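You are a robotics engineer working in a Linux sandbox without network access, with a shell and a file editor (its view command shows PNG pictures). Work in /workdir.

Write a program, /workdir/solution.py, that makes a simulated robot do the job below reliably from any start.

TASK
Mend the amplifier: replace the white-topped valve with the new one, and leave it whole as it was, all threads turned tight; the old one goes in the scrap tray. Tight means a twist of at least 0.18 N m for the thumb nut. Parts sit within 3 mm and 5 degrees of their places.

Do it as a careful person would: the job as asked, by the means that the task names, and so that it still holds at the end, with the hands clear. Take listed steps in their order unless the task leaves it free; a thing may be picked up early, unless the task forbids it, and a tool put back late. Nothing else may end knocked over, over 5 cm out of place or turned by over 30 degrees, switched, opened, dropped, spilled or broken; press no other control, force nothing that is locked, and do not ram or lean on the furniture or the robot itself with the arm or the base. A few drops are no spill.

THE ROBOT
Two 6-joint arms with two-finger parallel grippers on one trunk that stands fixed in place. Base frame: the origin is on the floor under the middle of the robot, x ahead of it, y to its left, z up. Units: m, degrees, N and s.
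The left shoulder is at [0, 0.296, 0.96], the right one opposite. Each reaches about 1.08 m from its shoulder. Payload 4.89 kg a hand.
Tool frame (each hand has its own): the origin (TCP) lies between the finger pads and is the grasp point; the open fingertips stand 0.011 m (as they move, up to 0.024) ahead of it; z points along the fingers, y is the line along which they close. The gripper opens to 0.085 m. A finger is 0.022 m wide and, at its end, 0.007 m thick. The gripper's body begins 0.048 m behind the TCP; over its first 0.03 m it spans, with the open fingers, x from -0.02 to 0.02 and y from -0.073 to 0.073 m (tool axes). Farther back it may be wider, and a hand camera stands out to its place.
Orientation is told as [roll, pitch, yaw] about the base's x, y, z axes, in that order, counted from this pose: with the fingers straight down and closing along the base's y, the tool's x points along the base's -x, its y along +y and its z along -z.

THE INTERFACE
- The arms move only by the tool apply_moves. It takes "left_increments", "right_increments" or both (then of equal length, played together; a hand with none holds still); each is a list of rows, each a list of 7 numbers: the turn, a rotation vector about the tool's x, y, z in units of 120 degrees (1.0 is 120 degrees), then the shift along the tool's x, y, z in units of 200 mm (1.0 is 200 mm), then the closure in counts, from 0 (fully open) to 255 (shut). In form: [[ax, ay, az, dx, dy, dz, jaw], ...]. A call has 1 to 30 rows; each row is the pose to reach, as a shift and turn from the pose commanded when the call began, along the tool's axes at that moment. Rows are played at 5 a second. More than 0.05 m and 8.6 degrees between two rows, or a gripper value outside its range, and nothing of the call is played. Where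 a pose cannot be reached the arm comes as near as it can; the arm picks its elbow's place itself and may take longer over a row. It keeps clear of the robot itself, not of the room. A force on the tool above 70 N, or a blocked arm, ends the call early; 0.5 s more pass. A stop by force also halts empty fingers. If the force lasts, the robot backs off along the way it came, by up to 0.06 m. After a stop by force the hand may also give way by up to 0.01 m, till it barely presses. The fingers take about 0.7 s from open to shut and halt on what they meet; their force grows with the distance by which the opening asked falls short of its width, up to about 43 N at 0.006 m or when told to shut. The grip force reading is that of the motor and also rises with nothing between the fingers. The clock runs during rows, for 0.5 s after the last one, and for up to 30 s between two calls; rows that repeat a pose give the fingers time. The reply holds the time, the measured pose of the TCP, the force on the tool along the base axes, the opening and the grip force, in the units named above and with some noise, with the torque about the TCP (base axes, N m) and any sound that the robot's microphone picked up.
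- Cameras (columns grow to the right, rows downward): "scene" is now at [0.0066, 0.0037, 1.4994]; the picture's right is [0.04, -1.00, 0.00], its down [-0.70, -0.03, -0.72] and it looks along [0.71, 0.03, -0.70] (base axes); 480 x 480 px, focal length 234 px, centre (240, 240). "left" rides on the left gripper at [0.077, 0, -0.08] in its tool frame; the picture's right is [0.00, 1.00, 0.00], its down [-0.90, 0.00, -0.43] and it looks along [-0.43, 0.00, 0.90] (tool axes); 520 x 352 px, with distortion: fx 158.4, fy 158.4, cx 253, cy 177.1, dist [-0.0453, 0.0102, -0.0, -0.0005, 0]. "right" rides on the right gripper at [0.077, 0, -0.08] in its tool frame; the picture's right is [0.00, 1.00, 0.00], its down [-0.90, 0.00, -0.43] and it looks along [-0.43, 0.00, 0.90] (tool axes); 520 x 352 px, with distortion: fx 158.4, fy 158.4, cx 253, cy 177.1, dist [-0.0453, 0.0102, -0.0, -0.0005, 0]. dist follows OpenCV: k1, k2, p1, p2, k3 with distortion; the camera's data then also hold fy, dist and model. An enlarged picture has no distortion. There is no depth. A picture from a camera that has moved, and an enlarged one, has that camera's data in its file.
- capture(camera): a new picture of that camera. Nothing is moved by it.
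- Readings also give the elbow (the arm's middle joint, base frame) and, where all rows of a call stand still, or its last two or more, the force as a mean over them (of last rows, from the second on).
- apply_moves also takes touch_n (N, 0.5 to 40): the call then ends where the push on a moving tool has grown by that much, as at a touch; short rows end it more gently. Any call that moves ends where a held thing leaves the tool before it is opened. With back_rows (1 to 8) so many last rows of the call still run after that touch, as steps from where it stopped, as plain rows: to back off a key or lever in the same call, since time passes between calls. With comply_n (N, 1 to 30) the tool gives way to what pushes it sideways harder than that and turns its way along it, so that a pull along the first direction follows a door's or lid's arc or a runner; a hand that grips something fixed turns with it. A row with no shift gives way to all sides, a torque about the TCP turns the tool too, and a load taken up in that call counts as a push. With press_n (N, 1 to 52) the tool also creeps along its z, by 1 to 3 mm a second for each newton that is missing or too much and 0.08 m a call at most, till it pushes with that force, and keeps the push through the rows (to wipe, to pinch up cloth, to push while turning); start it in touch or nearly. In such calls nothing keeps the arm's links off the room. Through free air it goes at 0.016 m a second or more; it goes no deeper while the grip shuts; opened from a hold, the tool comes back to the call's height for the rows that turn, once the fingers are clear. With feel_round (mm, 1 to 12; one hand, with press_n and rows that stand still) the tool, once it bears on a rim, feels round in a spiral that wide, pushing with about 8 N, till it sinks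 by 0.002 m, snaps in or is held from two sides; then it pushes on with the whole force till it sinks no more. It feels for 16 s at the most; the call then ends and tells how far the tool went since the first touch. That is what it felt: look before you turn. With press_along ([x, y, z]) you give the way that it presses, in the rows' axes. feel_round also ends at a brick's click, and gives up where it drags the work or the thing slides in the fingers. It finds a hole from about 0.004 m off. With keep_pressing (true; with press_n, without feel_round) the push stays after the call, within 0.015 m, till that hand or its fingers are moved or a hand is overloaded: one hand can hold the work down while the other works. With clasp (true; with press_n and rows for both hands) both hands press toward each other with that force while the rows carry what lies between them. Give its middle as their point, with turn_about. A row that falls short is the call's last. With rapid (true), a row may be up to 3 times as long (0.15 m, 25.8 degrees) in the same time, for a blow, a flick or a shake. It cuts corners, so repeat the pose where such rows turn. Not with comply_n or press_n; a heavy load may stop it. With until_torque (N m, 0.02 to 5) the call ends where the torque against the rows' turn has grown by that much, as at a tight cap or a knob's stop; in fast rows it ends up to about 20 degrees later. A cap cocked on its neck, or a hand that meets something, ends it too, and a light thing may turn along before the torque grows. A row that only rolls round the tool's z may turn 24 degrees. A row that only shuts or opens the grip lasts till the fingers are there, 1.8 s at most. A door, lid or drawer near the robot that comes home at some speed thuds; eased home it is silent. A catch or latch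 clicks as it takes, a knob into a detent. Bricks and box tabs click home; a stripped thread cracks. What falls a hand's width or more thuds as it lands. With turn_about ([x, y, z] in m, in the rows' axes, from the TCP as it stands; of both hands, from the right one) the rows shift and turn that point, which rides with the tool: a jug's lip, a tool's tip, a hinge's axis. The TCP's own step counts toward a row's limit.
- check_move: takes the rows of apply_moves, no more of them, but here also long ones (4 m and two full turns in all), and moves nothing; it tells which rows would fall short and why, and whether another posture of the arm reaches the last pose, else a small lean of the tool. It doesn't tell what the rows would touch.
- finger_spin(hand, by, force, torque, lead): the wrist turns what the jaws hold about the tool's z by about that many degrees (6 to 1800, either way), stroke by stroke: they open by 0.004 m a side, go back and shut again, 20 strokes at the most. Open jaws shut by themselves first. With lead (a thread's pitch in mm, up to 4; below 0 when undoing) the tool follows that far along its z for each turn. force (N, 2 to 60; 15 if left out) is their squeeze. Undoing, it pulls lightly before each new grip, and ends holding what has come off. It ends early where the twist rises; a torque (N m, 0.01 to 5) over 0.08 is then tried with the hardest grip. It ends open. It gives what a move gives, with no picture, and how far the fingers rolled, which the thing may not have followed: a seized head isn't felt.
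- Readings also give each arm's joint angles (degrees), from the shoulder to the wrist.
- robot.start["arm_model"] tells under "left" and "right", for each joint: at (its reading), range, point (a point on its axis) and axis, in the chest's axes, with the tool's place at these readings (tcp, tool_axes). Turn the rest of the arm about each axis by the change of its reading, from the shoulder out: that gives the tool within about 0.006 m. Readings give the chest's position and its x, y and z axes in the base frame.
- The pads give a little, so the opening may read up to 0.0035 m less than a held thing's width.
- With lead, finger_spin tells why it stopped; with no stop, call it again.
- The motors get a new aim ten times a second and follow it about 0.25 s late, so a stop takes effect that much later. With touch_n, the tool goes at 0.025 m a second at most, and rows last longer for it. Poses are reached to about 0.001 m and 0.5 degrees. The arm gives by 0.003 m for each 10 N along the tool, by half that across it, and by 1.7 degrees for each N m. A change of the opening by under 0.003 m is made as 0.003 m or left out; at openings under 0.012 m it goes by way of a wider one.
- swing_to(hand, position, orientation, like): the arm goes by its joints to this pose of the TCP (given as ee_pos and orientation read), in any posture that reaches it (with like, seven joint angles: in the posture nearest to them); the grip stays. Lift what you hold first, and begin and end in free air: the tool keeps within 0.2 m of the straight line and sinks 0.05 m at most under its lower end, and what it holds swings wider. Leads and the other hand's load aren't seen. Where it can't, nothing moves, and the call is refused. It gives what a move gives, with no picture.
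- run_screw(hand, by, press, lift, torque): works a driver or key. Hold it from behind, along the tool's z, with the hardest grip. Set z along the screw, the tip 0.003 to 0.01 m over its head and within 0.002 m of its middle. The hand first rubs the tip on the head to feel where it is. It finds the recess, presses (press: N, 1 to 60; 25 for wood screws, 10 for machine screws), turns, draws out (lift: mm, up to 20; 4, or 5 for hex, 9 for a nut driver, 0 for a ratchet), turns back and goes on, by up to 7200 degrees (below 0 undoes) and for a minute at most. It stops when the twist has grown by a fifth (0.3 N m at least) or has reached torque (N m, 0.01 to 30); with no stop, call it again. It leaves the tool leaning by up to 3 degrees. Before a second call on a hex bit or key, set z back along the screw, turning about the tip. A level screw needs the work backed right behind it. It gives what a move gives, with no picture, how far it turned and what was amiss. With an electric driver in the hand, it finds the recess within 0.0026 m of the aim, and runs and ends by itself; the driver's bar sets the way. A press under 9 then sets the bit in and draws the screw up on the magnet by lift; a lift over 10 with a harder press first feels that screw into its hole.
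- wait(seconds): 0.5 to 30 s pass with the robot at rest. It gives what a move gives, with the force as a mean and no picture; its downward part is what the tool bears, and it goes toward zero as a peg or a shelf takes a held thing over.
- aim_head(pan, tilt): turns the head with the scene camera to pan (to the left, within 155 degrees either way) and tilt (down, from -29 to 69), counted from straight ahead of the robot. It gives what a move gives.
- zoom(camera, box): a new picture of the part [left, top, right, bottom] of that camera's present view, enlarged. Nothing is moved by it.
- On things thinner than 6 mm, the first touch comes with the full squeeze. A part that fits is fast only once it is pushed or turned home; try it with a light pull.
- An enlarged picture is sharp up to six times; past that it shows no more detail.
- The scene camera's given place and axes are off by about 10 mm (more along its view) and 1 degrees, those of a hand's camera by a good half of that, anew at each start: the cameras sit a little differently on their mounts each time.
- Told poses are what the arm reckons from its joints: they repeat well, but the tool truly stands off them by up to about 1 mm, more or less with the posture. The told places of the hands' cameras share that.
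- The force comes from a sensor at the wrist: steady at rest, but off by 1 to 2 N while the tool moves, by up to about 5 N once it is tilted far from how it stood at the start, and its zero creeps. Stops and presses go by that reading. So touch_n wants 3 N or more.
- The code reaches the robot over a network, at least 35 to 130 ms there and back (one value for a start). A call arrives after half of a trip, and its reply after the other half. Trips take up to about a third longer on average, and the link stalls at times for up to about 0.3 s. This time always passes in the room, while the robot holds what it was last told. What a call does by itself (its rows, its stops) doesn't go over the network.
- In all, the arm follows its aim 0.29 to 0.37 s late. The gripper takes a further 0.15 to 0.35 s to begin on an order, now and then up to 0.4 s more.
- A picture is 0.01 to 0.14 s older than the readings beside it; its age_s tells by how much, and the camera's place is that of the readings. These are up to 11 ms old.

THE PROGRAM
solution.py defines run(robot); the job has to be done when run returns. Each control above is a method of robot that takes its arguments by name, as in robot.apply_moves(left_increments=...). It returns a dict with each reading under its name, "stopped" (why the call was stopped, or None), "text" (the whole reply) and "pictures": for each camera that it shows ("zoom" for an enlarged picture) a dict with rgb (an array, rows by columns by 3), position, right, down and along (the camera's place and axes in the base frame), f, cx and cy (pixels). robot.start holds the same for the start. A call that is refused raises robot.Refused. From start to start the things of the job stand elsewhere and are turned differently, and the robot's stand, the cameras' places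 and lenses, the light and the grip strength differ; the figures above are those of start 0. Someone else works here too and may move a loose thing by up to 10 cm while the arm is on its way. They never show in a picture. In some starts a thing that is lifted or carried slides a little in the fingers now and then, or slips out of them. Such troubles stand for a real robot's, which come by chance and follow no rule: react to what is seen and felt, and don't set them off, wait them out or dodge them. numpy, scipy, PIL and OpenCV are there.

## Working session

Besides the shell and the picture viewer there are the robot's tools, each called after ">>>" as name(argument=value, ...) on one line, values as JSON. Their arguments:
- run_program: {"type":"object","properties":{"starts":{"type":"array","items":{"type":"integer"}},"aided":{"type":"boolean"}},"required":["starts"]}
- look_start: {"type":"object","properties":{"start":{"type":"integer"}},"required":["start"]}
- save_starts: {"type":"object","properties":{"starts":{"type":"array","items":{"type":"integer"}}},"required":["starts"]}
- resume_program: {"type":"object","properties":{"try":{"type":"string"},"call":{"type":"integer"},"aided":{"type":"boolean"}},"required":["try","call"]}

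Start 0 reads:
time_s: 0.0
left_ee_pos: [0.3681, 0.1245, 1.2626]
left_orientation: [0.0, 0.0, 0.0]
left_ft_force: [0.0, 0.0, 0.0]
left_ft_torque: [0.0, 0.0, 0.0]
left_finger_gap: 0.0853
left_gripper_force: 0.0
left_joint angles: [25.5, -9.0, 0.0, 80.4, 71.5, 90.0, 25.5]
left_elbow: [-0.0029, 0.442, 1.38]
right_ee_pos: [0.4995, -0.2539, 1.1856]
right_orientation: [0.0, -0.1, 0.0]
right_ft_force: [0.0, 0.0, 0.0]
right_ft_torque: [0.0, 0.0, 0.0]
right_finger_gap: 0.0853
right_gripper_force: 0.0
right_joint angles: [4.1, -5.3, 0.0, 88.9, 83.6, 90.0, 4.1]
right_elbow: [0.0199, -0.4159, 1.3831]
chest position: [0.0001, 0.0001, 0.9599]
chest axes: [[1.0, -0.0002, 0.0], [0.0002, 1.0, 0.0], [0.0, 0.0, 1.0]]
head pan, tilt: [2.3, 44.3]
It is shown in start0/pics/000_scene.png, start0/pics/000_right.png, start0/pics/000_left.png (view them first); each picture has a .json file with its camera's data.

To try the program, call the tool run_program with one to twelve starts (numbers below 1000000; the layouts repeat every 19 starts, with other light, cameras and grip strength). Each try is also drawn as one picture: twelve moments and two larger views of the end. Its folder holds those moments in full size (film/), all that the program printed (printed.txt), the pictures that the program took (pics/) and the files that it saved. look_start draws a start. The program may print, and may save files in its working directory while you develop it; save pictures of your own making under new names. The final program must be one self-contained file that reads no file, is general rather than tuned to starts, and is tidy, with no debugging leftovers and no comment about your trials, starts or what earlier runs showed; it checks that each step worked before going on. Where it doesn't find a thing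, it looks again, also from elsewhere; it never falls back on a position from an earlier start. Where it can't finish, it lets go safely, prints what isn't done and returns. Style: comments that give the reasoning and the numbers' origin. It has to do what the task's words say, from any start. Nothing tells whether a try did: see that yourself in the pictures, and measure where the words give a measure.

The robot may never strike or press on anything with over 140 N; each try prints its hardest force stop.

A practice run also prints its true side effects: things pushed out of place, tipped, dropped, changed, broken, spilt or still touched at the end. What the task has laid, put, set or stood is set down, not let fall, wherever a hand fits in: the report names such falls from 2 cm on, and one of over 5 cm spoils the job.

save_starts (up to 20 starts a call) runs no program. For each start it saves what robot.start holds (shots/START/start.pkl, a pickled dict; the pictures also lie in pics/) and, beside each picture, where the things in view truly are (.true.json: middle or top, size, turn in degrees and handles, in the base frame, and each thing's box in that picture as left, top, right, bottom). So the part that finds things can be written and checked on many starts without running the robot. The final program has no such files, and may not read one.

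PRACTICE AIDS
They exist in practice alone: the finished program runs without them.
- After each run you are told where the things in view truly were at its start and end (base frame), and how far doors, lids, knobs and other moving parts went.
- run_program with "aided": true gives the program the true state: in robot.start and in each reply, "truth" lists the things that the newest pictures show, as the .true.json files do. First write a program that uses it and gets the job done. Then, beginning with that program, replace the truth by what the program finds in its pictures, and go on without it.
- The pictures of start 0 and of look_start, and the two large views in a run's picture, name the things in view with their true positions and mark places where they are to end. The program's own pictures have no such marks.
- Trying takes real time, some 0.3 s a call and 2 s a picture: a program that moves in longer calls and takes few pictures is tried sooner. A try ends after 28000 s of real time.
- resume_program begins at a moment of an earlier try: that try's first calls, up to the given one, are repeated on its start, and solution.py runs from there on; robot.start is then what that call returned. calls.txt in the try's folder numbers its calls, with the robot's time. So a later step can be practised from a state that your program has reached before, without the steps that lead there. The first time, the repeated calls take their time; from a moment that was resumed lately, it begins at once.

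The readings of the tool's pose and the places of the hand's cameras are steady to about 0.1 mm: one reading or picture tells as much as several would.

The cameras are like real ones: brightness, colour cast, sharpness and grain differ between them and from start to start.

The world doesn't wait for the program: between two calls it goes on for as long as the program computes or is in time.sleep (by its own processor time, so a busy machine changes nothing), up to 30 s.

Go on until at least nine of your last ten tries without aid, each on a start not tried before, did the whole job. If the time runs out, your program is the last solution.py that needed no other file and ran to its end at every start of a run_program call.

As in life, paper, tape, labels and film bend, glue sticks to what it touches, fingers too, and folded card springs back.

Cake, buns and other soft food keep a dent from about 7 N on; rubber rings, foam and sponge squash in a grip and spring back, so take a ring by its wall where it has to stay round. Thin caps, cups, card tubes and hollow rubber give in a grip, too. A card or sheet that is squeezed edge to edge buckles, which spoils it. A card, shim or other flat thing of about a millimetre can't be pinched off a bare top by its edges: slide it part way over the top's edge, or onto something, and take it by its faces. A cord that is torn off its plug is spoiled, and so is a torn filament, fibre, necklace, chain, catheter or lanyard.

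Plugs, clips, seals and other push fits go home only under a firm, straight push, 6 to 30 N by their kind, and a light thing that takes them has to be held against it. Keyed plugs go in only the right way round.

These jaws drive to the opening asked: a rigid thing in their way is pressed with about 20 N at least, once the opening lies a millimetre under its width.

```bash
cd /workdir; ls -laR . | head -50; cat start0/pics/*.json
```

```text
.:
total 16
drwxr-xr-x  4 agent agent 4096 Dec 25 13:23 .
drwxr-xr-x 22 root  root  4096 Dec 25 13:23 ..
drwxr-xr-x  2 agent agent 4096 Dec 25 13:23 pics
drwxr-xr-x  3 agent agent 4096 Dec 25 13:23 start0

./pics:
total 8
drwxr-xr-x 2 agent agent 4096 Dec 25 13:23 .
drwxr-xr-x 4 agent agent 4096 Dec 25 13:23 ..

./start0:
total 12
drwxr-xr-x 3 agent agent 4096 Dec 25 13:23 .
drwxr-xr-x 4 agent agent 4096 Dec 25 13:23 ..
drwxr-xr-x 2 agent agent 4096 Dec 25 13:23 pics

./start0/pics:
total 788
drwxr-xr-x 2 agent agent   4096 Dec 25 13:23 .
drwxr-xr-x 3 agent agent   4096 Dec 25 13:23 ..
-rw-r--r-- 1 agent agent    273 Jan  1  1970 000_left.json
-rw-r--r-- 1 agent agent 207732 Jan  1  1970 000_left.png
-rw-r--r-- 1 agent agent    272 Jan  1  1970 000_right.json
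-rw-r--r-- 1 agent agent 257301 Jan  1  1970 000_right.png
-rw-r--r-- 1 agent agent    198 Jan  1  1970 000_scene.json
-rw-r--r-- 1 agent agent 316650 Jan  1  1970 000_scene.png
{"position": [0.2919, 0.1242, 1.3443], "right": [0.0021, 1.0, 0.0007], "down": [0.9028, -0.0022, 0.4301], "along": [0.4301, -0.0003, -0.9028], "f": 158.4, "cx": 253.0, "cy": 177.1, "fy": 158.4, "dist": [-0.0453, 0.0102, -0.0, -0.0005, 0], "model": "radial", "age_s": 0.112}{"position": [0.4226, -0.2529, 1.2666], "right": [0.002, 1.0, 0.0023], "down": [0.9022, -0.0027, 0.4312], "along": [0.4312, 0.0012, -0.9022], "f": 158.4, "cx": 253.0, "cy": 177.1, "fy": 158.4, "dist": [-0.0453, 0.0102, -0.0, -0.0005, 0], "model": "radial", "age_s": 0.115}{"position": [0.0066, 0.0037, 1.4994], "right": [0.0395, -0.9992, 0.0], "down": [-0.6982, -0.0276, -0.7154], "along": [0.7148, 0.0282, -0.6987], "f": 234.3, "cx": 240.0, "cy": 240.0, "age_s": 0.116}
```

View /workdir/start0/pics/000_scene.png

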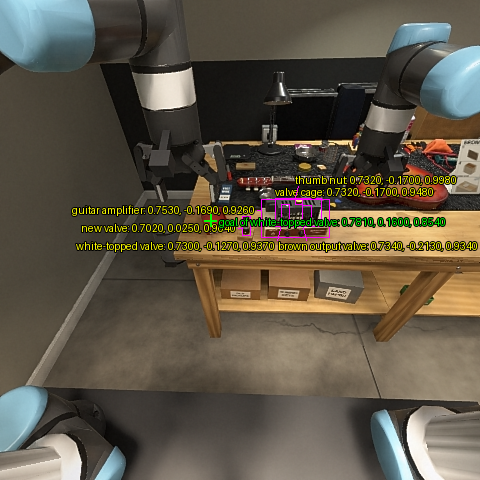

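View /workdir/start0/pics/000_right.png

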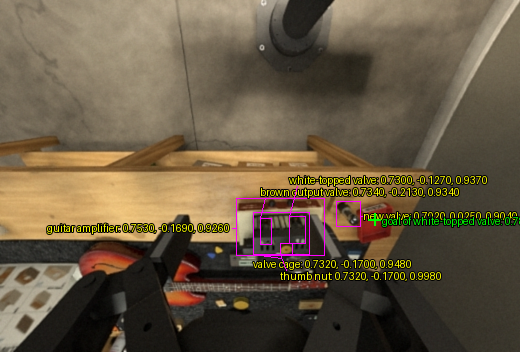

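View /workdir/start0/pics/000_left.png

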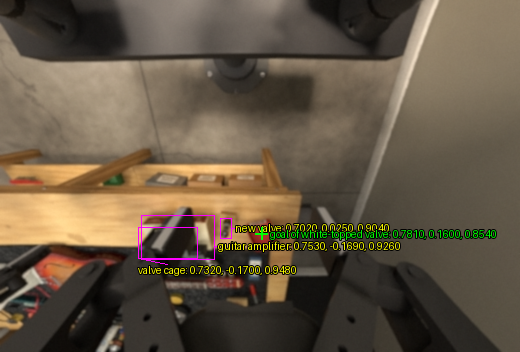

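>>> save_starts(starts=[0,1,2,3,4,5,6,7,8,9,10,11,12,13,14,15,16,17,18])

```text
shots/0: start.pkl, pics/000_scene.true.json, pics/000_right.true.json, pics/000_left.true.json
shots/1: start.pkl, pics/000_scene.true.json, pics/000_right.true.json, pics/000_left.true.json
shots/2: start.pkl, pics/000_scene.true.json, pics/000_right.true.json, pics/000_left.true.json
shots/3: start.pkl, pics/000_scene.true.json, pics/000_right.true.json, pics/000_left.true.json
shots/4: start.pkl, pics/000_scene.true.json, pics/000_right.true.json, pics/000_left.true.json
shots/5: start.pkl, pics/000_scene.true.json, pics/000_right.true.json, pics/000_left.true.json
shots/6: start.pkl, pics/000_scene.true.json, pics/000_right.true.json, pics/000_left.true.json
shots/7: start.pkl, pics/000_scene.true.json, pics/000_right.true.json, pics/000_left.true.json
shots/8: start.pkl, pics/000_scene.true.json, pics/000_right.true.json, pics/000_left.true.json
shots/9: start.pkl, pics/000_scene.true.json, pics/000_right.true.json, pics/000_left.true.json
shots/10: start.pkl, pics/000_scene.true.json, pics/000_right.true.json, pics/000_left.true.json
shots/11: start.pkl, pics/000_scene.true.json, pics/000_right.true.json, pics/000_left.true.json
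shots/12: start.pkl, pics/000_scene.true.json, pics/000_right.true.json, pics/000_left.true.json
shots/13: start.pkl, pics/000_scene.true.json, pics/000_right.true.json, pics/000_left.true.json
shots/14: start.pkl, pics/000_scene.true.json, pics/000_right.true.json, pics/000_left.true.json
shots/15: start.pkl, pics/000_scene.true.json, pics/000_right.true.json, pics/000_left.true.json
shots/16: start.pkl, pics/000_scene.true.json, pics/000_right.true.json, pics/000_left.true.json
shots/17: start.pkl, pics/000_scene.true.json, pics/000_right.true.json, pics/000_left.true.json
shots/18: start.pkl, pics/000_scene.true.json, pics/000_right.true.json, pics/000_left.true.json
```

>>> look_start(start=1)

```text
time_s: 0.0
left_ee_pos: [0.3717, 0.1113, 1.2897]
left_orientation: [0.0, 0.0, 0.0]
left_ft_force: [0.0, 0.0, 0.0]
left_ft_torque: [0.0, 0.0, 0.0]
left_finger_gap: 0.0851
left_gripper_force: 0.0
left_joint angles: [26.9, -6.1, 0.0, 73.7, 67.6, 90.0, 26.9]
left_elbow: [0.0168, 0.4343, 1.383]
right_ee_pos: [0.4288, -0.1997, 1.2464]
right_orientation: [0.0, 0.0, 0.1]
right_ft_force: [0.0, 0.0, 0.0]
right_ft_torque: [0.0, 0.0, 0.0]
right_finger_gap: 0.0851
right_gripper_force: 0.0
right_joint angles: [12.6, -9.3, 0.0, 83.1, 73.8, 90.0, 12.5]
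right_elbow: [-0.0082, -0.4281, 1.379]
chest position: [-0.0001, 0.0, 0.9601]
chest axes: [[1.0, -0.0002, 0.0], [0.0002, 1.0, 0.0], [0.0, 0.0, 1.0]]
head pan, tilt: [-3.0, 43.0]
pictures: runs/002_start1/pics/000_scene.png, runs/002_start1/pics/000_right.png, runs/002_start1/pics/000_left.png
```

```bash
cd /workdir; cat shots/0/pics/000_scene.true.json; echo; python3 -c "
import pickle
d=pickle.load(open('shots/0/start.pkl','rb'))
for k,v in d.items():
    if k!='pictures': print(k, v)
print(d['pictures']['scene'].keys())
"; nproc; free -g; python3 -V; pip list 2>/dev/null
```

```text
{"time_s": 0.0, "things": [{"name": "guitar amplifier", "centre": [0.753, -0.169, 0.926], "size": [0.25, 0.149, 0.152], "yaw": -87.0, "tilt": 0, "foot_top_z": [0.85, 1.002], "box": [261, 199, 329, 237]}, {"name": "valve cage", "centre": [0.732, -0.17, 0.948], "size": [0.156, 0.056, 0.086], "yaw": -87.0, "tilt": 0, "foot_top_z": [0.905, 0.991], "box": [275, 198, 321, 226]}, {"name": "brown output valve", "centre": [0.734, -0.213, 0.934], "size": [0.032, 0.032, 0.086], "yaw": -87.0, "tilt": 0, "foot_top_z": [0.891, 0.977], "box": [302, 205, 311, 223]}, {"name": "new valve", "centre": [0.702, 0.025, 0.904], "size": [0.032, 0.032, 0.092], "yaw": -98.0, "tilt": 0, "foot_top_z": [0.858, 0.95], "box": [242, 216, 250, 235]}, {"name": "thumb nut", "centre": [0.732, -0.17, 0.998], "size": [0.026, 0.026, 0.014], "yaw": -87.0, "tilt": 0, "foot_top_z": [0.991, 1.005], "box": [295, 198, 302, 204]}, {"name": "white-topped valve", "centre": [0.73, -0.127, 0.937], "size": [0.032, 0.032, 0.092], "yaw": -87.0, "tilt": 0, "foot_top_z": [0.891, 0.983], "box": [281, 204, 289, 224]}, {"name": "scrap", "top": [0.781, 0.16, 0.854], "size": [0.094, 0.129], "yaw": -71.0}]}
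stopped None
text time_s: 0.0
left_ee_pos: [0.3681, 0.1245, 1.2626]
left_orientation: [0.0, 0.0, 0.0]
left_ft_force: [0.0, 0.0, 0.0]
left_ft_torque: [0.0, 0.0, 0.0]
left_finger_gap: 0.0853
left_gripper_force: 0.0
left_joint angles: [25.5, -9.0, 0.0, 80.4, 71.5, 90.0, 25.5]
left_elbow: [-0.0029, 0.442, 1.38]
right_ee_pos: [0.4995, -0.2539, 1.1856]
right_orientation: [0.0, -0.1, 0.0]
right_ft_force: [0.0, 0.0, 0.0]
right_ft_torque: [0.0, 0.0, 0.0]
right_finger_gap: 0.0853
right_gripper_force: 0.0
right_joint angles: [4.1, -5.3, 0.0, 88.9, 83.6, 90.0, 4.1]
right_elbow: [0.0199, -0.4159, 1.3831]
chest position: [0.0001, 0.0001, 0.9599]
chest axes: [[1.0, -0.0002, 0.0], [0.0002, 1.0, 0.0], [0.0, 0.0, 1.0]]
head pan, tilt: [2.3, 44.3]
time_s 0.0
left_ee_pos [0.3681, 0.1245, 1.2626]
left_orientation [0.0, 0.0, 0.0]
left_ft_force [0.0, 0.0, 0.0]
left_ft_torque [0.0, 0.0, 0.0]
left_finger_gap 0.0853
left_gripper_force 0.0
left_joint angles [25.5, -9.0, 0.0, 80.4, 71.5, 90.0, 25.5]
left_elbow [-0.0029, 0.442, 1.38]
right_ee_pos [0.4995, -0.2539, 1.1856]
right_orientation [0.0, -0.1, 0.0]
right_ft_force [0.0, 0.0, 0.0]
right_ft_torque [0.0, 0.0, 0.0]
right_finger_gap 0.0853
right_gripper_force 0.0
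right_joint angles [4.1, -5.3, 0.0, 88.9, 83.6, 90.0, 4.1]
right_elbow [0.0199, -0.4159, 1.3831]
chest position [0.0001, 0.0001, 0.9599]
chest axes [[1.0, -0.0002, 0.0], [0.0002, 1.0, 0.0], [0.0, 0.0, 1.0]]
head pan, tilt [2.3, 44.3]
arm_model {'left': {'at': [25.5, -9.0, 0.0, 80.43, 71.47, 89.97, 25.52], 'range': [[-170.0, 170.0], [-95.0, 112.0], [0.0, 0.0], [2.0, 164.0], [-66.0, 273.0], [-170.0, 170.0], [-175.0, 175.0]], 'point': [[0.06, 0.42, 0.0], [0.0006, 0.2954, 0.0], [0.0006, 0.2954, 0.0], [-0.003, 0.4423, 0.4198], [0.3324, 0.2823, 0.5446], [0.2777, 0.1677, 0.5446], [0.368, 0.1246, 0.4447]], 'axis': [[0.0, 0.0, -1.0], [0.4305, 0.9026, 0.0], [0.0, 0.0, 0.0], [0.4305, 0.9026, 0.0], [-0.4305, -0.9026, 0.0], [0.9026, -0.4305, 0.0007], [-0.0004, 0.0008, 1.0]], 'slides': [False, False, False, False, False, False, False], 'tcp': [0.3681, 0.1244, 0.3026], 'tool_axes': [[-1.0, -0.0003, -0.0004], [-0.0003, 1.0, -0.0008], [0.0004, -0.0008, -1.0]]}, 'right': {'at': [4.14, -5.34, 0.0, 88.86, 83.62, 89.96, 4.11], 'range': [[-170.0, 170.0], [-95.0, 112.0], [0.0, 0.0], [2.0, 164.0], [-66.0, 273.0], [-170.0, 170.0], [-175.0, 175.0]], 'point': [[0.06, -0.42, 0.0], [0.05, -0.2824, 0.0], [0.05, -0.2824, 0.0], [0.0201, -0.4159, 0.4232], [0.4086, -0.3877, 0.4673], [0.3994, -0.2611, 0.4673], [0.4993, -0.2538, 0.3675]], 'axis': [[0.0, 0.0, 1.0], [-0.0722, 0.9974, 0.0], [0.0, 0.0, 0.0], [-0.0722, 0.9974, 0.0], [0.0722, -0.9974, 0.0], [-0.9974, -0.0722, -0.0015], [0.0015, 0.0008, -1.0]], 'slides': [False, False, False, False, False, False, False], 'tcp': [0.4995, -0.2537, 0.2254], 'tool_axes': [[-1.0, -0.0005, -0.0015], [-0.0005, 1.0, 0.0008], [0.0015, 0.0008, -1.0]]}}
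dict_keys(['position', 'right', 'down', 'along', 'f', 'cx', 'cy', 'age_s', 'rgb'])
2
               total        used        free      shared  buff/cache   available
Mem:               3           0           3           0           0           3
Swap:              0           0           0
Python 3.13.15
```

View /workdir/runs/002_start1/pics/000_scene.png

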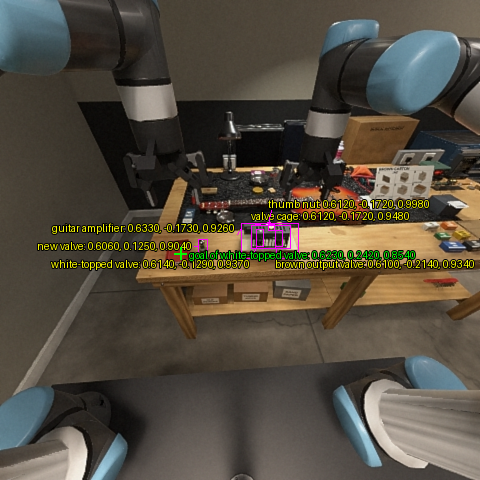

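```bash
cd /workdir; python3 -c "
import json,pickle
for s in range(19):
    t=json.load(open(f'shots/{s}/pics/000_scene.true.json'))['things']
    d=pickle.load(open(f'shots/{s}/start.pkl','rb'))
    print(s, d['left_ee_pos'], d['right_ee_pos'], d['head pan, tilt'], d['chest position'], d['pictures']['scene']['position'], d['pictures']['scene']['f'])
    for x in t:
        print('    ',x['name'], x.get('centre',x.get('top')), x['size'], x['yaw'], x.get('foot_top_z'))
"
```

```text
0 [0.3681, 0.1245, 1.2626] [0.4995, -0.2539, 1.1856] [2.3, 44.3] [0.0001, 0.0001, 0.9599] [0.0066 0.0037 1.4994] 234.3
     guitar amplifier [0.753, -0.169, 0.926] [0.25, 0.149, 0.152] -87.0 [0.85, 1.002]
     valve cage [0.732, -0.17, 0.948] [0.156, 0.056, 0.086] -87.0 [0.905, 0.991]
     brown output valve [0.734, -0.213, 0.934] [0.032, 0.032, 0.086] -87.0 [0.891, 0.977]
     new valve [0.702, 0.025, 0.904] [0.032, 0.032, 0.092] -98.0 [0.858, 0.95]
     thumb nut [0.732, -0.17, 0.998] [0.026, 0.026, 0.014] -87.0 [0.991, 1.005]
     white-topped valve [0.73, -0.127, 0.937] [0.032, 0.032, 0.092] -87.0 [0.891, 0.983]
     scrap [0.781, 0.16, 0.854] [0.094, 0.129] -71.0 None
1 [0.3717, 0.1113, 1.2897] [0.4288, -0.1997, 1.2464] [-3.0, 43.0] [-0.0001, 0.0, 0.9601] [ 0.0078 -0.0049  1.5017] 188.5
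     guitar amplifier [0.633, -0.173, 0.926] [0.25, 0.149, 0.152] -93.0 [0.85, 1.002]
     valve cage [0.612, -0.172, 0.948] [0.156, 0.056, 0.086] -93.0 [0.905, 0.991]
     brown output valve [0.61, -0.214, 0.934] [0.032, 0.032, 0.086] -93.0 [0.891, 0.977]
     new valve [0.606, 0.125, 0.904] [0.032, 0.032, 0.092] -72.0 [0.858, 0.95]
     thumb nut [0.612, -0.172, 0.998] [0.026, 0.026, 0.014] -93.0 [0.991, 1.005]
     white-topped valve [0.614, -0.129, 0.937] [0.032, 0.032, 0.092] -93.0 [0.891, 0.983]
     scrap [0.623, 0.242, 0.854] [0.094, 0.129] -84.0 None
2 [0.3659, 0.1281, 1.2601] [0.5022, -0.2493, 1.1868] [1.3, 32.0] [-0.0, 0.0001, 0.9601] [0.0163 0.0022 1.5205] 203.4
     guitar amplifier [0.637, -0.14, 0.926] [0.25, 0.149, 0.152] -78.0 [0.85, 1.002]
     valve cage [0.617, -0.145, 0.948] [0.156, 0.056, 0.086] -78.0 [0.905, 0.991]
     brown output valve [0.626, -0.187, 0.934] [0.032, 0.032, 0.086] -78.0 [0.891, 0.977]
     new valve [0.78, 0.091, 0.904] [0.032, 0.032, 0.092] -94.0 [0.858, 0.95]
     thumb nut [0.617, -0.145, 0.998] [0.026, 0.026, 0.014] -78.0 [0.991, 1.005]
     white-topped valve [0.608, -0.103, 0.937] [0.032, 0.032, 0.092] -78.0 [0.891, 0.983]
     scrap [0.677, 0.293, 0.854] [0.094, 0.129] -120.0 None
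3 [0.5226, 0.2033, 1.2061] [0.3551, -0.1571, 1.2726] [-0.6, 36.6] [-0.0001, -0.0002, 0.9599] [ 1.3300e-02 -1.1000e-03  1.5124e+00] 207.2
     guitar amplifier [0.678, -0.069, 0.926] [0.25, 0.149, 0.152] -114.0 [0.85, 1.002]
     valve cage [0.659, -0.061, 0.948] [0.156, 0.056, 0.086] -114.0 [0.905, 0.991]
     brown output valve [0.642, -0.1, 0.934] [0.032, 0.032, 0.086] -114.0 [0.891, 0.977]
     new valve [0.667, 0.138, 0.904] [0.032, 0.032, 0.092] -82.0 [0.858, 0.95]
     thumb nut [0.659, -0.061, 0.998] [0.026, 0.026, 0.014] -114.0 [0.991, 1.005]
     white-topped valve [0.676, -0.021, 0.937] [0.032, 0.032, 0.092] -114.0 [0.891, 0.983]
     scrap [0.746, 0.277, 0.854] [0.094, 0.129] -78.0 None
     valve holder [0.667, 0.138, 0.861] [0.06, 0.06, 0.022] -82.0 [0.85, 0.872]
     scrap tray [0.746, 0.277, 0.865] [0.1, 0.135, 0.03] -78.0 [0.85, 0.88]
4 [0.3385, 0.4472, 1.2356] [0.3878, 0.0158, 1.2141] [40.7, 40.5] [-0.0002, 0.0, 0.96] [-0.0131  0.0627  1.5056] 186.9
     guitar amplifier [0.65, 0.373, 0.926] [0.25, 0.149, 0.152] -49.0 [0.85, 1.002]
     valve cage [0.634, 0.359, 0.948] [0.156, 0.056, 0.086] -49.0 [0.905, 0.991]
     brown output valve [0.663, 0.327, 0.934] [0.032, 0.032, 0.086] -49.0 [0.891, 0.977]
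     new valve [0.497, 0.485, 0.904] [0.032, 0.032, 0.092] -47.0 [0.858, 0.95]
     thumb nut [0.634, 0.359, 0.998] [0.026, 0.026, 0.014] -49.0 [0.991, 1.005]
     white-topped valve [0.606, 0.392, 0.937] [0.032, 0.032, 0.092] -49.0 [0.891, 0.983]
     scrap [0.283, 0.646, 0.854] [0.094, 0.129] -35.0 None
     valve holder [0.497, 0.485, 0.861] [0.06, 0.06, 0.022] -47.0 [0.85, 0.872]
     scrap tray [0.283, 0.646, 0.865] [0.1, 0.135, 0.03] -35.0 [0.85, 0.88]
5 [0.5184, 0.2155, 1.2048] [0.3665, -0.1278, 1.2845] [5.9, 49.1] [-0.0001, -0.0, 0.9601] [1.3000e-03 9.1000e-03 1.4919e+00] 197.6
     guitar amplifier [0.651, -0.058, 0.926] [0.25, 0.149, 0.152] -77.0 [0.85, 1.002]
     valve cage [0.63, -0.063, 0.948] [0.156, 0.056, 0.086] -77.0 [0.905, 0.991]
     brown output valve [0.64, -0.105, 0.934] [0.032, 0.032, 0.086] -77.0 [0.891, 0.977]
     new valve [0.601, 0.135, 0.904] [0.032, 0.032, 0.092] -114.0 [0.858, 0.95]
     thumb nut [0.63, -0.063, 0.998] [0.026, 0.026, 0.014] -77.0 [0.991, 1.005]
     white-topped valve [0.62, -0.021, 0.937] [0.032, 0.032, 0.092] -77.0 [0.891, 0.983]
     scrap [0.623, 0.297, 0.854] [0.094, 0.129] -71.0 None
     valve holder [0.601, 0.135, 0.861] [0.06, 0.06, 0.022] -114.0 [0.85, 0.872]
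     scrap tray [0.623, 0.297, 0.865] [0.1, 0.135, 0.03] -71.0 [0.85, 0.88]
6 [0.5247, 0.1968, 1.1913] [0.3888, -0.2721, 1.2912] [-2.6, 41.2] [-0.0001, -0.0, 0.9598] [ 0.0094 -0.0044  1.5047] 244.8
     guitar amplifier [0.758, -0.148, 0.926] [0.25, 0.149, 0.152] -78.0 [0.85, 1.002]
     valve cage [0.738, -0.153, 0.948] [0.156, 0.056, 0.086] -78.0 [0.905, 0.991]
     brown output valve [0.747, -0.195, 0.934] [0.032, 0.032, 0.086] -78.0 [0.891, 0.977]
     new valve [0.771, 0.058, 0.904] [0.032, 0.032, 0.092] -97.0 [0.858, 0.95]
     thumb nut [0.738, -0.153, 0.998] [0.026, 0.026, 0.014] -78.0 [0.991, 1.005]
     white-topped valve [0.729, -0.11, 0.937] [0.032, 0.032, 0.092] -78.0 [0.891, 0.983]
     scrap [0.761, 0.17, 0.854] [0.094, 0.129] -101.0 None
     scrap tray [0.761, 0.17, 0.865] [0.1, 0.135, 0.03] -101.0 [0.85, 0.88]
     valve holder [0.771, 0.058, 0.861] [0.06, 0.06, 0.022] -97.0 [0.85, 0.872]
7 [0.366, 0.1298, 1.255] [0.4104, -0.236, 1.2674] [-2.6, 37.7] [-0.0001, -0.0, 0.96] [ 0.0123 -0.0044  1.5105] 233.3
     guitar amplifier [0.731, -0.193, 0.926] [0.25, 0.149, 0.152] -120.0 [0.85, 1.002]
     valve cage [0.713, -0.182, 0.948] [0.156, 0.056, 0.086] -120.0 [0.905, 0.991]
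     brown output valve [0.692, -0.22, 0.934] [0.032, 0.032, 0.086] -120.0 [0.891, 0.977]
     new valve [0.801, 0.091, 0.904] [0.032, 0.032, 0.092] -100.0 [0.858, 0.95]
     thumb nut [0.713, -0.182, 0.998] [0.026, 0.026, 0.014] -120.0 [0.991, 1.005]
     white-topped valve [0.735, -0.145, 0.937] [0.032, 0.032, 0.092] -120.0 [0.891, 0.983]
     scrap [0.762, 0.239, 0.854] [0.094, 0.129] -63.0 None
8 [0.3576, 0.1507, 1.2684] [0.4376, -0.1829, 1.2225] [2.0, 36.5] [-0.0001, -0.0001, 0.9601] [0.0133 0.0035 1.5125] 206.4
     guitar amplifier [0.691, -0.035, 0.926] [0.25, 0.149, 0.152] -102.0 [0.85, 1.002]
     valve cage [0.67, -0.03, 0.948] [0.156, 0.056, 0.086] -102.0 [0.905, 0.991]
     brown output valve [0.661, -0.072, 0.934] [0.032, 0.032, 0.086] -102.0 [0.891, 0.977]
     new valve [0.692, 0.156, 0.904] [0.032, 0.032, 0.092] -81.0 [0.858, 0.95]
     thumb nut [0.67, -0.03, 0.998] [0.026, 0.026, 0.014] -102.0 [0.991, 1.005]
     white-topped valve [0.679, 0.012, 0.937] [0.032, 0.032, 0.092] -102.0 [0.891, 0.983]
     scrap [0.78, 0.294, 0.854] [0.094, 0.129] -96.0 None
9 [0.5338, 0.2915, 1.2156] [0.5042, -0.2448, 1.226] [7.5, 40.0] [0.0, -0.0, 0.96] [0.0098 0.0127 1.5067] 220.9
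     guitar amplifier [0.696, -0.061, 0.926] [0.25, 0.149, 0.152] -73.0 [0.85, 1.002]
     valve cage [0.676, -0.067, 0.948] [0.156, 0.056, 0.086] -73.0 [0.905, 0.991]
     brown output valve [0.689, -0.108, 0.934] [0.032, 0.032, 0.086] -73.0 [0.891, 0.977]
     new valve [0.632, 0.154, 0.904] [0.032, 0.032, 0.092] -106.0 [0.858, 0.95]
     thumb nut [0.676, -0.067, 0.998] [0.026, 0.026, 0.014] -73.0 [0.991, 1.005]
     white-topped valve [0.664, -0.026, 0.937] [0.032, 0.032, 0.092] -73.0 [0.891, 0.983]
     scrap [0.728, 0.298, 0.854] [0.094, 0.129] -109.0 None
     valve holder [0.632, 0.154, 0.861] [0.06, 0.06, 0.022] -106.0 [0.85, 0.872]
     scrap tray [0.728, 0.298, 0.865] [0.1, 0.135, 0.03] -109.0 [0.85, 0.88]
10 [0.4416, 0.1726, 1.2183] [0.5092, -0.2339, 1.1902] [-5.6, 42.9] [-0.0, -0.0001, 0.96] [ 0.0076 -0.0092  1.5018] 211.8
     guitar amplifier [0.661, -0.138, 0.926] [0.25, 0.149, 0.152] -99.0 [0.85, 1.002]
     valve cage [0.64, -0.134, 0.948] [0.156, 0.056, 0.086] -99.0 [0.905, 0.991]
     brown output valve [0.633, -0.177, 0.934] [0.032, 0.032, 0.086] -99.0 [0.891, 0.977]
     new valve [0.608, 0.08, 0.904] [0.032, 0.032, 0.092] -100.0 [0.858, 0.95]
     thumb nut [0.64, -0.134, 0.998] [0.026, 0.026, 0.014] -99.0 [0.991, 1.005]
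     white-topped valve [0.647, -0.092, 0.937] [0.032, 0.032, 0.092] -99.0 [0.891, 0.983]
     scrap [0.671, 0.234, 0.854] [0.094, 0.129] -96.0 None
     valve holder [0.608, 0.08, 0.861] [0.06, 0.06, 0.022] -100.0 [0.85, 0.872]
     scrap tray [0.671, 0.234, 0.865] [0.1, 0.135, 0.03] -96.0 [0.85, 0.88]
11 [0.5072, 0.2389, 1.2034] [0.3543, -0.1572, 1.2724] [2.1, 47.1] [0.0001, -0.0002, 0.96] [0.0038 0.0033 1.495 ] 249.0
     guitar amplifier [0.736, -0.122, 0.926] [0.25, 0.149, 0.152] -99.0 [0.85, 1.002]
     valve cage [0.715, -0.118, 0.948] [0.156, 0.056, 0.086] -99.0 [0.905, 0.991]
     brown output valve [0.709, -0.161, 0.934] [0.032, 0.032, 0.086] -99.0 [0.891, 0.977]
     new valve [0.828, 0.114, 0.904] [0.032, 0.032, 0.092] -64.0 [0.858, 0.95]
     thumb nut [0.715, -0.118, 0.998] [0.026, 0.026, 0.014] -99.0 [0.991, 1.005]
     white-topped valve [0.722, -0.076, 0.937] [0.032, 0.032, 0.092] -99.0 [0.891, 0.983]
     scrap [0.821, 0.272, 0.854] [0.094, 0.129] -57.0 None
12 [0.3768, 0.0916, 1.23] [0.512, -0.2284, 1.2119] [6.2, 61.0] [0.0, -0.0, 0.9599] [-0.0137  0.0079  1.4751] 210.9
     guitar amplifier [0.45, -0.125, 0.926] [0.25, 0.149, 0.152] -89.0 [0.85, 1.002]
     valve cage [0.429, -0.125, 0.948] [0.156, 0.056, 0.086] -89.0 [0.905, 0.991]
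     brown output valve [0.43, -0.168, 0.934] [0.032, 0.032, 0.086] -89.0 [0.891, 0.977]
     new valve [0.493, 0.102, 0.904] [0.032, 0.032, 0.092] -116.0 [0.858, 0.95]
     thumb nut [0.429, -0.125, 0.998] [0.026, 0.026, 0.014] -89.0 [0.991, 1.005]
     white-topped valve [0.428, -0.082, 0.937] [0.032, 0.032, 0.092] -89.0 [0.891, 0.983]
     scrap [0.5, 0.325, 0.854] [0.094, 0.129] -98.0 None
     guitar pick [0.659, -0.225, 0.857] [0.026, 0.03, 0.002] -70.0 [0.856, 0.857]
     valve holder [0.493, 0.102, 0.861] [0.06, 0.06, 0.022] -116.0 [0.85, 0.872]
     guitar pick [0.689, -0.256, 0.857] [0.026, 0.03, 0.002] -30.0 [0.856, 0.857]
     guitar tuner [0.7, -0.13, 0.865] [0.105, 0.066, 0.018] -90.0 [0.856, 0.874]
13 [0.3839, 0.0596, 1.2516] [0.5136, -0.4282, 1.1833] [-3.1, 41.3] [0.0002, -0.0001, 0.9599] [ 0.0093 -0.0051  1.5044] 209.2
     guitar amplifier [0.551, -0.242, 0.926] [0.25, 0.149, 0.152] -93.0 [0.85, 1.002]
     valve cage [0.53, -0.241, 0.948] [0.156, 0.056, 0.086] -93.0 [0.905, 0.991]
     brown output valve [0.527, -0.284, 0.934] [0.032, 0.032, 0.086] -93.0 [0.891, 0.977]
     new valve [0.601, 0.086, 0.904] [0.032, 0.032, 0.092] -115.0 [0.858, 0.95]
     thumb nut [0.53, -0.241, 0.998] [0.026, 0.026, 0.014] -93.0 [0.991, 1.005]
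     white-topped valve [0.532, -0.198, 0.937] [0.032, 0.032, 0.092] -93.0 [0.891, 0.983]
     scrap [0.584, 0.251, 0.854] [0.094, 0.129] -76.0 None
     guitar pick [0.759, -0.325, 0.857] [0.026, 0.03, 0.002] -70.0 [0.856, 0.857]
     guitar pick [0.79, -0.356, 0.857] [0.026, 0.03, 0.002] -30.0 [0.856, 0.857]
     valve holder [0.601, 0.086, 0.861] [0.06, 0.06, 0.022] -115.0 [0.85, 0.872]
14 [0.3648, 0.1317, 1.2605] [0.4756, -0.2965, 1.2585] [-1.0, 40.7] [-0.0002, -0.0, 0.9599] [ 0.0099 -0.0017  1.5054] 181.9
     guitar amplifier [0.67, -0.139, 0.926] [0.25, 0.149, 0.152] -105.0 [0.85, 1.002]
     valve cage [0.65, -0.134, 0.948] [0.156, 0.056, 0.086] -105.0 [0.905, 0.991]
     brown output valve [0.639, -0.175, 0.934] [0.032, 0.032, 0.086] -105.0 [0.891, 0.977]
     new valve [0.7, 0.148, 0.904] [0.032, 0.032, 0.092] -67.0 [0.858, 0.95]
     thumb nut [0.65, -0.134, 0.998] [0.026, 0.026, 0.014] -105.0 [0.991, 1.005]
     white-topped valve [0.661, -0.092, 0.937] [0.032, 0.032, 0.092] -105.0 [0.891, 0.983]
     scrap [0.702, 0.31, 0.854] [0.094, 0.129] -107.0 None
15 [0.4574, 0.1255, 1.2265] [0.3501, -0.1684, 1.2811] [-4.6, 35.7] [0.0001, 0.0001, 0.96] [ 0.0136 -0.008   1.5139] 199.8
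     guitar amplifier [0.711, -0.137, 0.926] [0.25, 0.149, 0.152] -103.0 [0.85, 1.002]
     valve cage [0.691, -0.133, 0.948] [0.156, 0.056, 0.086] -103.0 [0.905, 0.991]
     brown output valve [0.681, -0.175, 0.934] [0.032, 0.032, 0.086] -103.0 [0.891, 0.977]
     new valve [0.739, 0.084, 0.904] [0.032, 0.032, 0.092] -89.0 [0.858, 0.95]
     thumb nut [0.691, -0.133, 0.998] [0.026, 0.026, 0.014] -103.0 [0.991, 1.005]
     white-topped valve [0.7, -0.091, 0.937] [0.032, 0.032, 0.092] -103.0 [0.891, 0.983]
     scrap [0.698, 0.21, 0.854] [0.094, 0.129] -86.0 None
     scrap tray [0.698, 0.21, 0.865] [0.1, 0.135, 0.03] -86.0 [0.85, 0.88]
16 [0.4784, 0.2921, 1.2084] [0.4466, -0.1611, 1.2174] [2.7, 34.6] [0.0002, 0.0002, 0.96] [0.0146 0.0048 1.5158] 195.8
     guitar amplifier [0.726, -0.029, 0.926] [0.25, 0.149, 0.152] -73.0 [0.85, 1.002]
     valve cage [0.706, -0.035, 0.948] [0.156, 0.056, 0.086] -73.0 [0.905, 0.991]
     brown output valve [0.718, -0.076, 0.934] [0.032, 0.032, 0.086] -73.0 [0.891, 0.977]
     new valve [0.767, 0.179, 0.904] [0.032, 0.032, 0.092] -58.0 [0.858, 0.95]
     thumb nut [0.706, -0.035, 0.998] [0.026, 0.026, 0.014] -73.0 [0.991, 1.005]
     white-topped valve [0.694, 0.006, 0.937] [0.032, 0.032, 0.092] -73.0 [0.891, 0.983]
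     scrap [0.737, 0.405, 0.854] [0.094, 0.129] -108.0 None
     scrap tray [0.737, 0.405, 0.865] [0.1, 0.135, 0.03] -108.0 [0.85, 0.88]
17 [0.3759, 0.0973, 1.2514] [0.4977, -0.412, 1.1954] [-0.4, 43.5] [-0.0002, -0.0002, 0.96] [ 7.4000e-03 -7.0000e-04  1.5007e+00] 184.5
     guitar amplifier [0.704, -0.223, 0.926] [0.25, 0.149, 0.152] -98.0 [0.85, 1.002]
     valve cage [0.683, -0.22, 0.948] [0.156, 0.056, 0.086] -98.0 [0.905, 0.991]
     brown output valve [0.677, -0.263, 0.934] [0.032, 0.032, 0.086] -98.0 [0.891, 0.977]
     new valve [0.773, -0.027, 0.904] [0.032, 0.032, 0.092] -111.0 [0.858, 0.95]
     thumb nut [0.683, -0.22, 0.998] [0.026, 0.026, 0.014] -98.0 [0.991, 1.005]
     white-topped valve [0.689, -0.178, 0.937] [0.032, 0.032, 0.092] -98.0 [0.891, 0.983]
     scrap [0.669, 0.232, 0.854] [0.094, 0.129] -71.0 None
18 [0.3844, 0.0523, 1.2704] [0.4447, -0.3413, 1.2859] [-2.8, 48.3] [0.0, 0.0002, 0.9601] [ 0.0024 -0.0042  1.4931] 218.1
     guitar amplifier [0.496, -0.204, 0.926] [0.25, 0.149, 0.152] -75.0 [0.85, 1.002]
     valve cage [0.475, -0.209, 0.948] [0.156, 0.056, 0.086] -75.0 [0.905, 0.991]
     brown output valve [0.486, -0.251, 0.934] [0.032, 0.032, 0.086] -75.0 [0.891, 0.977]
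     new valve [0.403, 0.058, 0.904] [0.032, 0.032, 0.092] -82.0 [0.858, 0.95]
     thumb nut [0.475, -0.209, 0.998] [0.026, 0.026, 0.014] -75.0 [0.991, 1.005]
     white-topped valve [0.464, -0.168, 0.937] [0.032, 0.032, 0.092] -75.0 [0.891, 0.983]
     scrap [0.546, 0.202, 0.854] [0.094, 0.129] -86.0 None
     valve holder [0.403, 0.058, 0.861] [0.06, 0.06, 0.022] -82.0 [0.85, 0.872]
```

```bash
cd /workdir; mkdir -p v; python3 -c "
import pickle,numpy as np
from PIL import Image
for name,ss in (('a',range(0,6)),('b',range(6,12)),('c',range(12,19))):
    ims=[pickle.load(open(f'shots/{s}/start.pkl','rb'))['pictures']['scene']['rgb'] for s in ss]
    W=Image.new('RGB',(480*4,480*2))
    for i,im in enumerate(ims): W.paste(Image.fromarray(im),((i%4)*480,(i//4)*480))
    W.save(f'v/m{name}.png')
"
```

```text
(no output)
```

View /workdir/v/ma.png

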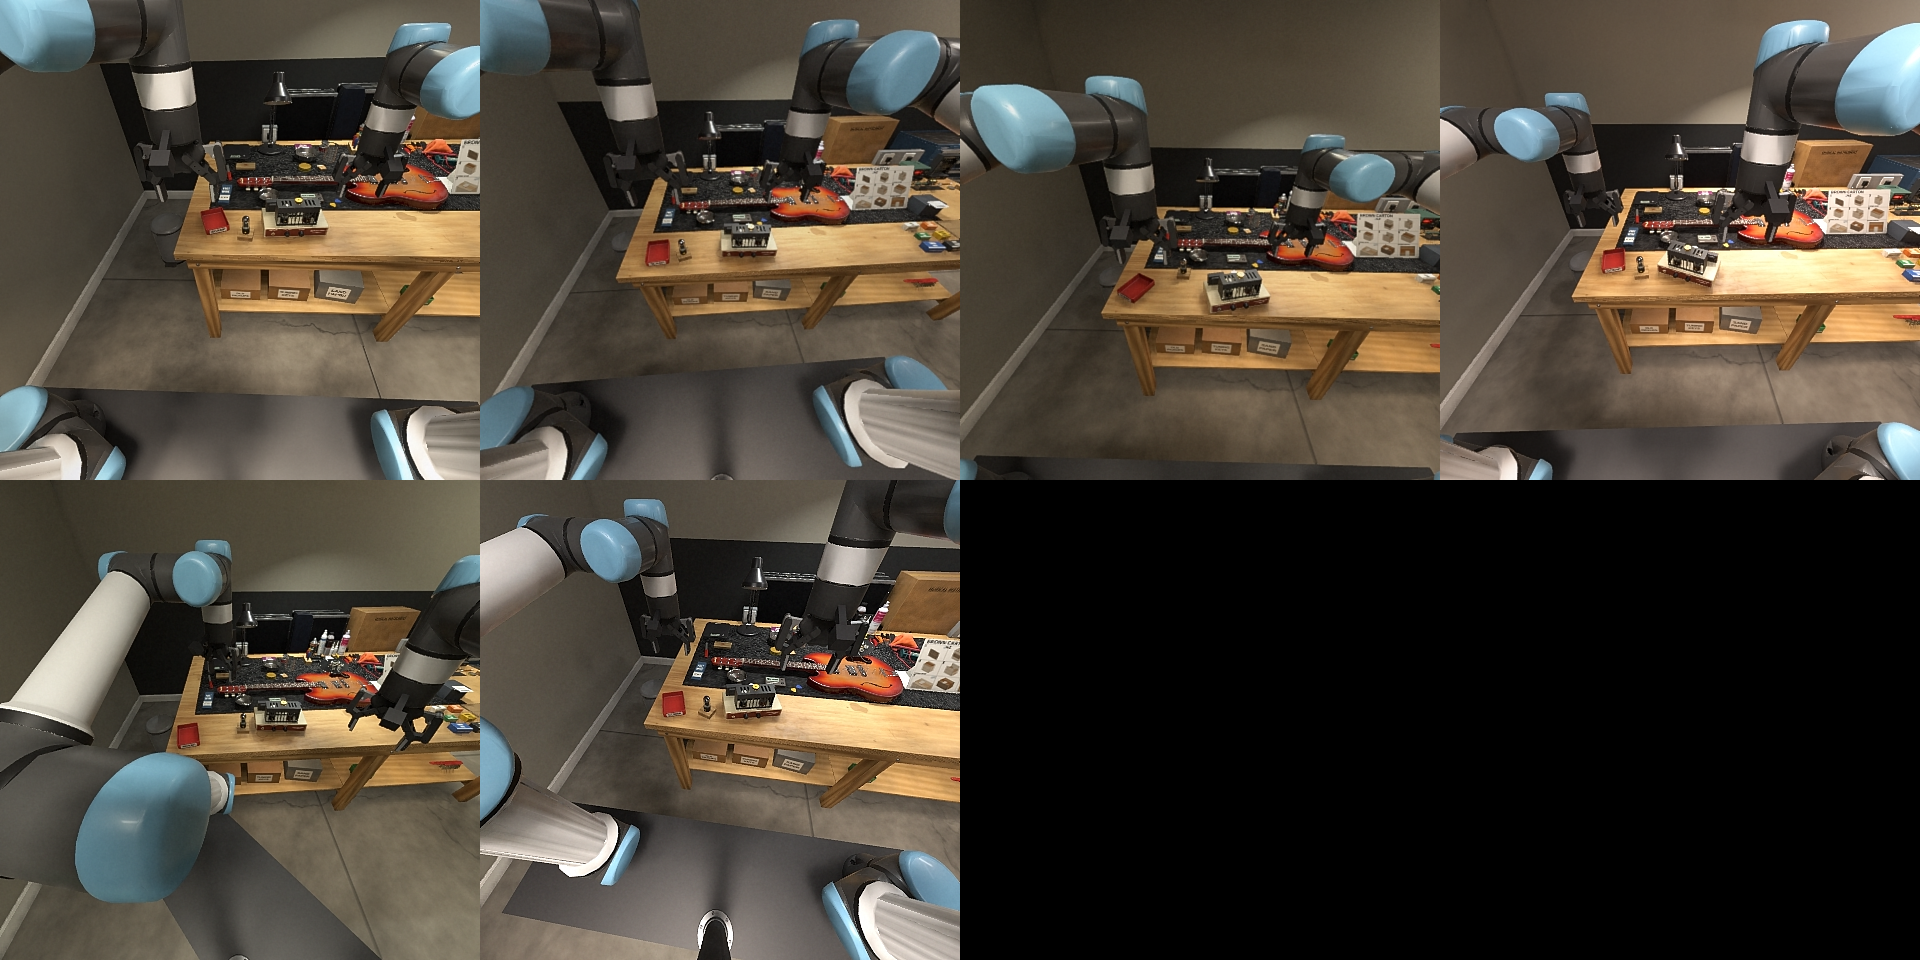

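View /workdir/v/mc.png

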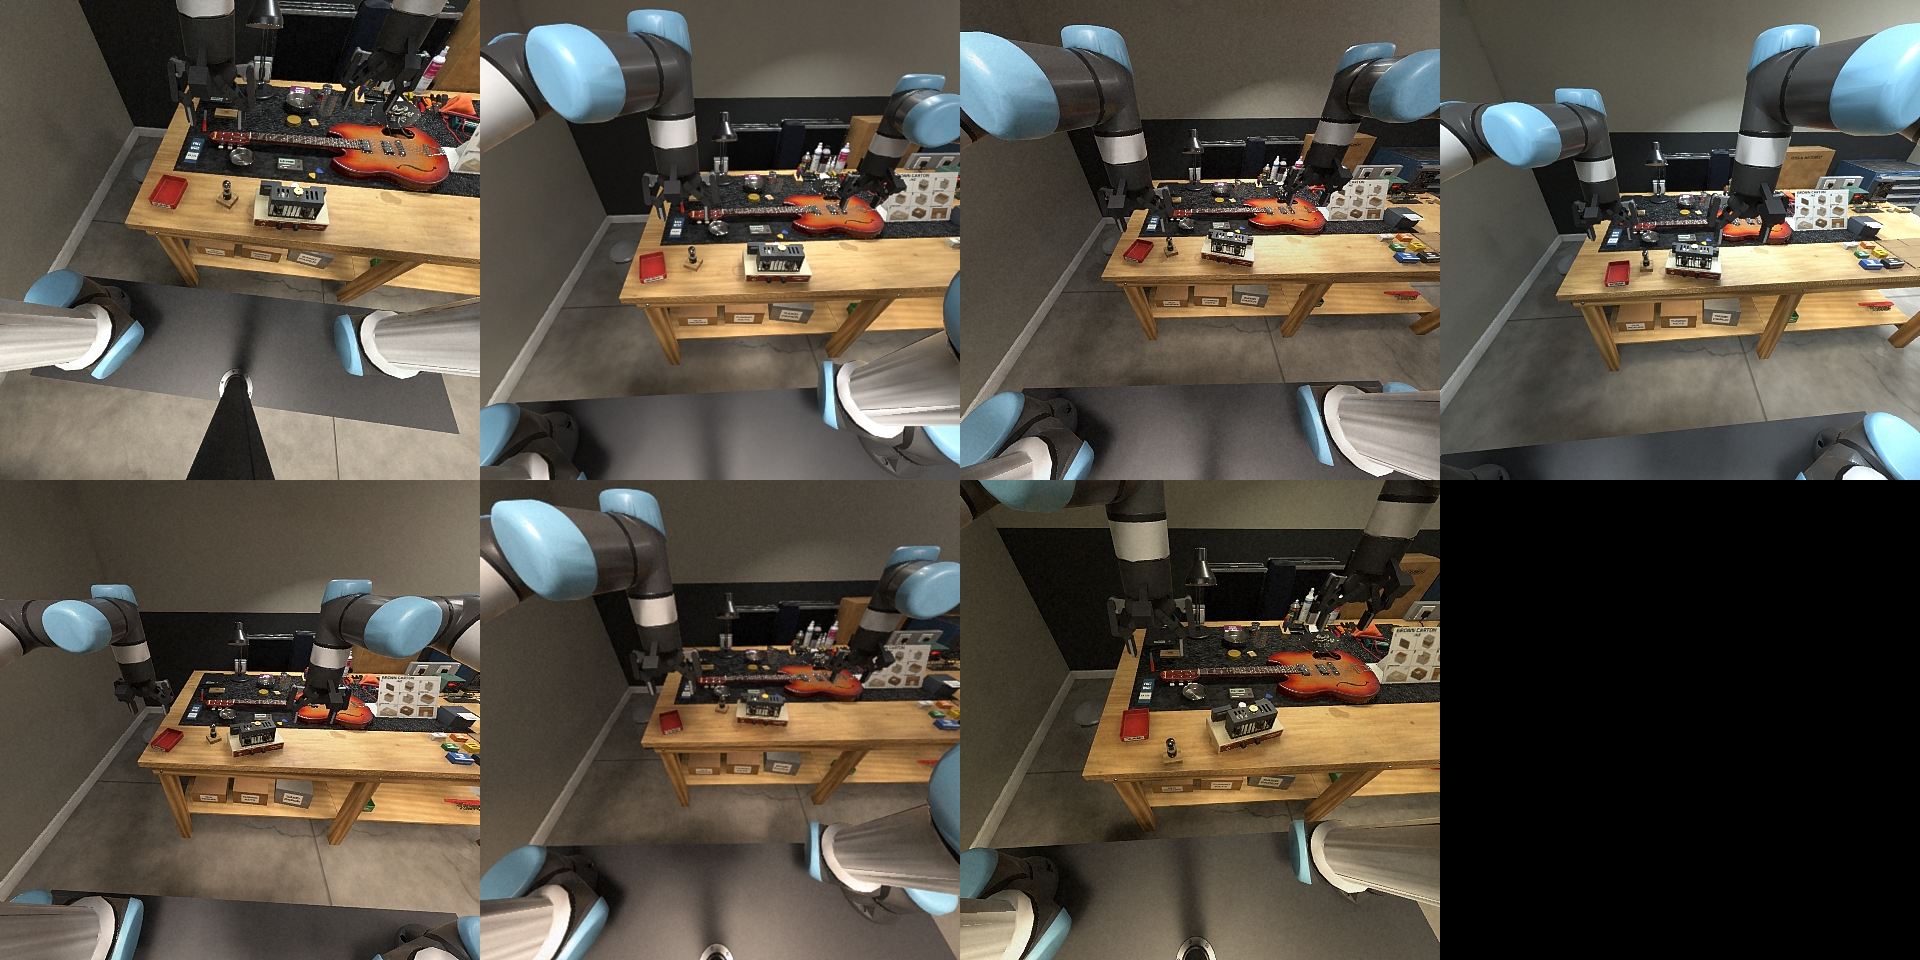

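```bash
cd /workdir; cat > lib0.py <<'EOF'
import numpy as np, cv2, pickle
from scipy.spatial.transform import Rotation as Rot
from PIL import Image
R0=np.diag([-1.,1,-1])
def rot_of(o): return Rot.from_euler('xyz',o,degrees=True).as_matrix()@R0
def ori_of(R): return Rot.from_matrix(R@R0.T).as_euler('xyz',degrees=True)
def down(yaw,pitch=0,roll=0): return rot_of([roll,pitch,yaw])
class Bot:
    def __init__(s,robot):
        s.r=robot; s.last=robot.start; s.jaw={'left':0,'right':0}; s.n=0
        s.cmd={h:s.pose(h) for h in('left','right')}
    def pose(s,h): return np.array(s.last[h+'_ee_pos'],float),rot_of(s.last[h+'_orientation'])
    def call(s,name,**k):
        r=getattr(s.r,name)(**k)
        if 'left_ee_pos' in r: s.last=r
        return r
    def move(s,h,p=None,R=None,jaw=None,step=0.04,astep=8,hold=0,**k):
        p0,Ra=s.cmd[h]
        p=p0 if p is None else np.array(p,float); R=Ra if R is None else R
        if jaw is not None: s.jaw[h]=jaw
        while True:
            p0,Ra=s.cmd[h]
            d=Ra.T@(p-p0); rv=Rot.from_matrix(Ra.T@R).as_rotvec()
            n=max(1,int(np.ceil(max(np.linalg.norm(d)/step,np.degrees(np.linalg.norm(rv))/astep))))
            m=min(n,30-hold)
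            rows=[[*(np.degrees(rv)*i/n/120),*(d*i/n/0.2),s.jaw[h]] for i in range(1,m+1)]
            rows+= [rows[-1]]*hold
            r=s.call('apply_moves',**{h+'_increments':[[float(x) for x in q] for q in rows]},**k)
            s.cmd[h]=(p0+Ra@d*m/n,Ra@Rot.from_rotvec(rv*m/n).as_matrix())
            if r['stopped']:
                print('STOPPED',r['stopped']); s.cmd[h]=s.pose(h); return r
            if m==n: return r
    def st(s,h,tag=''):
        r=s.last
        print(tag,'t',r['time_s'],h,r[h+'_ee_pos'],r[h+'_orientation'],'F',r[h+'_ft_force'],'T',r[h+'_ft_torque'],'gap',r[h+'_finger_gap'],r[h+'_gripper_force'],r['stopped'])
def truth(r): return {t['name']:t for t in r['truth']} 
EOF
cat > ex1.py <<'EOF'
def run(robot):
    b=Bot(robot)
    print(robot.start['truth'])
    T=truth(robot.start)
    c=np.array(T['valve cage']['centre'])
    r=robot.zoom(camera='scene',box=[190,160,350,280]); print(r.keys(), r['text'], {k:(v if k!='rgb' else v.shape) for k,v in r['pictures']['zoom'].items()})
    r=b.move('right',[c[0]-0.03,c[1],1.12],down(0)); print(r['text'], r['pictures'].keys())
    r=robot.capture(camera='right');print(r['text'],r.keys())
    robot.zoom(camera='right',box=[150,80,360,250])
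    r=b.move('right',[c[0]-0.12,c[1],1.0],down(0,-35))
    robot.capture(camera='right')
    robot.zoom(camera='right',box=[150,80,360,250])
    r=b.move('right',[c[0]+0.06,c[1],1.12],down(0,25))
    robot.capture(camera='right')
    robot.zoom(camera='right',box=[150,80,360,250])
    b.move('right',[0.55,-0.35,1.2],down(0))
    v=np.array(T['new valve']['centre'])
    r=b.move('left',[v[0]-0.03,v[1],1.05],down(0))
    robot.capture(camera='left')
    robot.zoom(camera='left',box=[180,100,330,250])
    r=b.move('left',[v[0]-0.08,v[1],0.95],down(0,-35))
    robot.capture(camera='left')
    robot.zoom(camera='left',box=[180,100,330,250])
EOF
cat lib0.py ex1.py > solution.py
```

```text
(no output)
```

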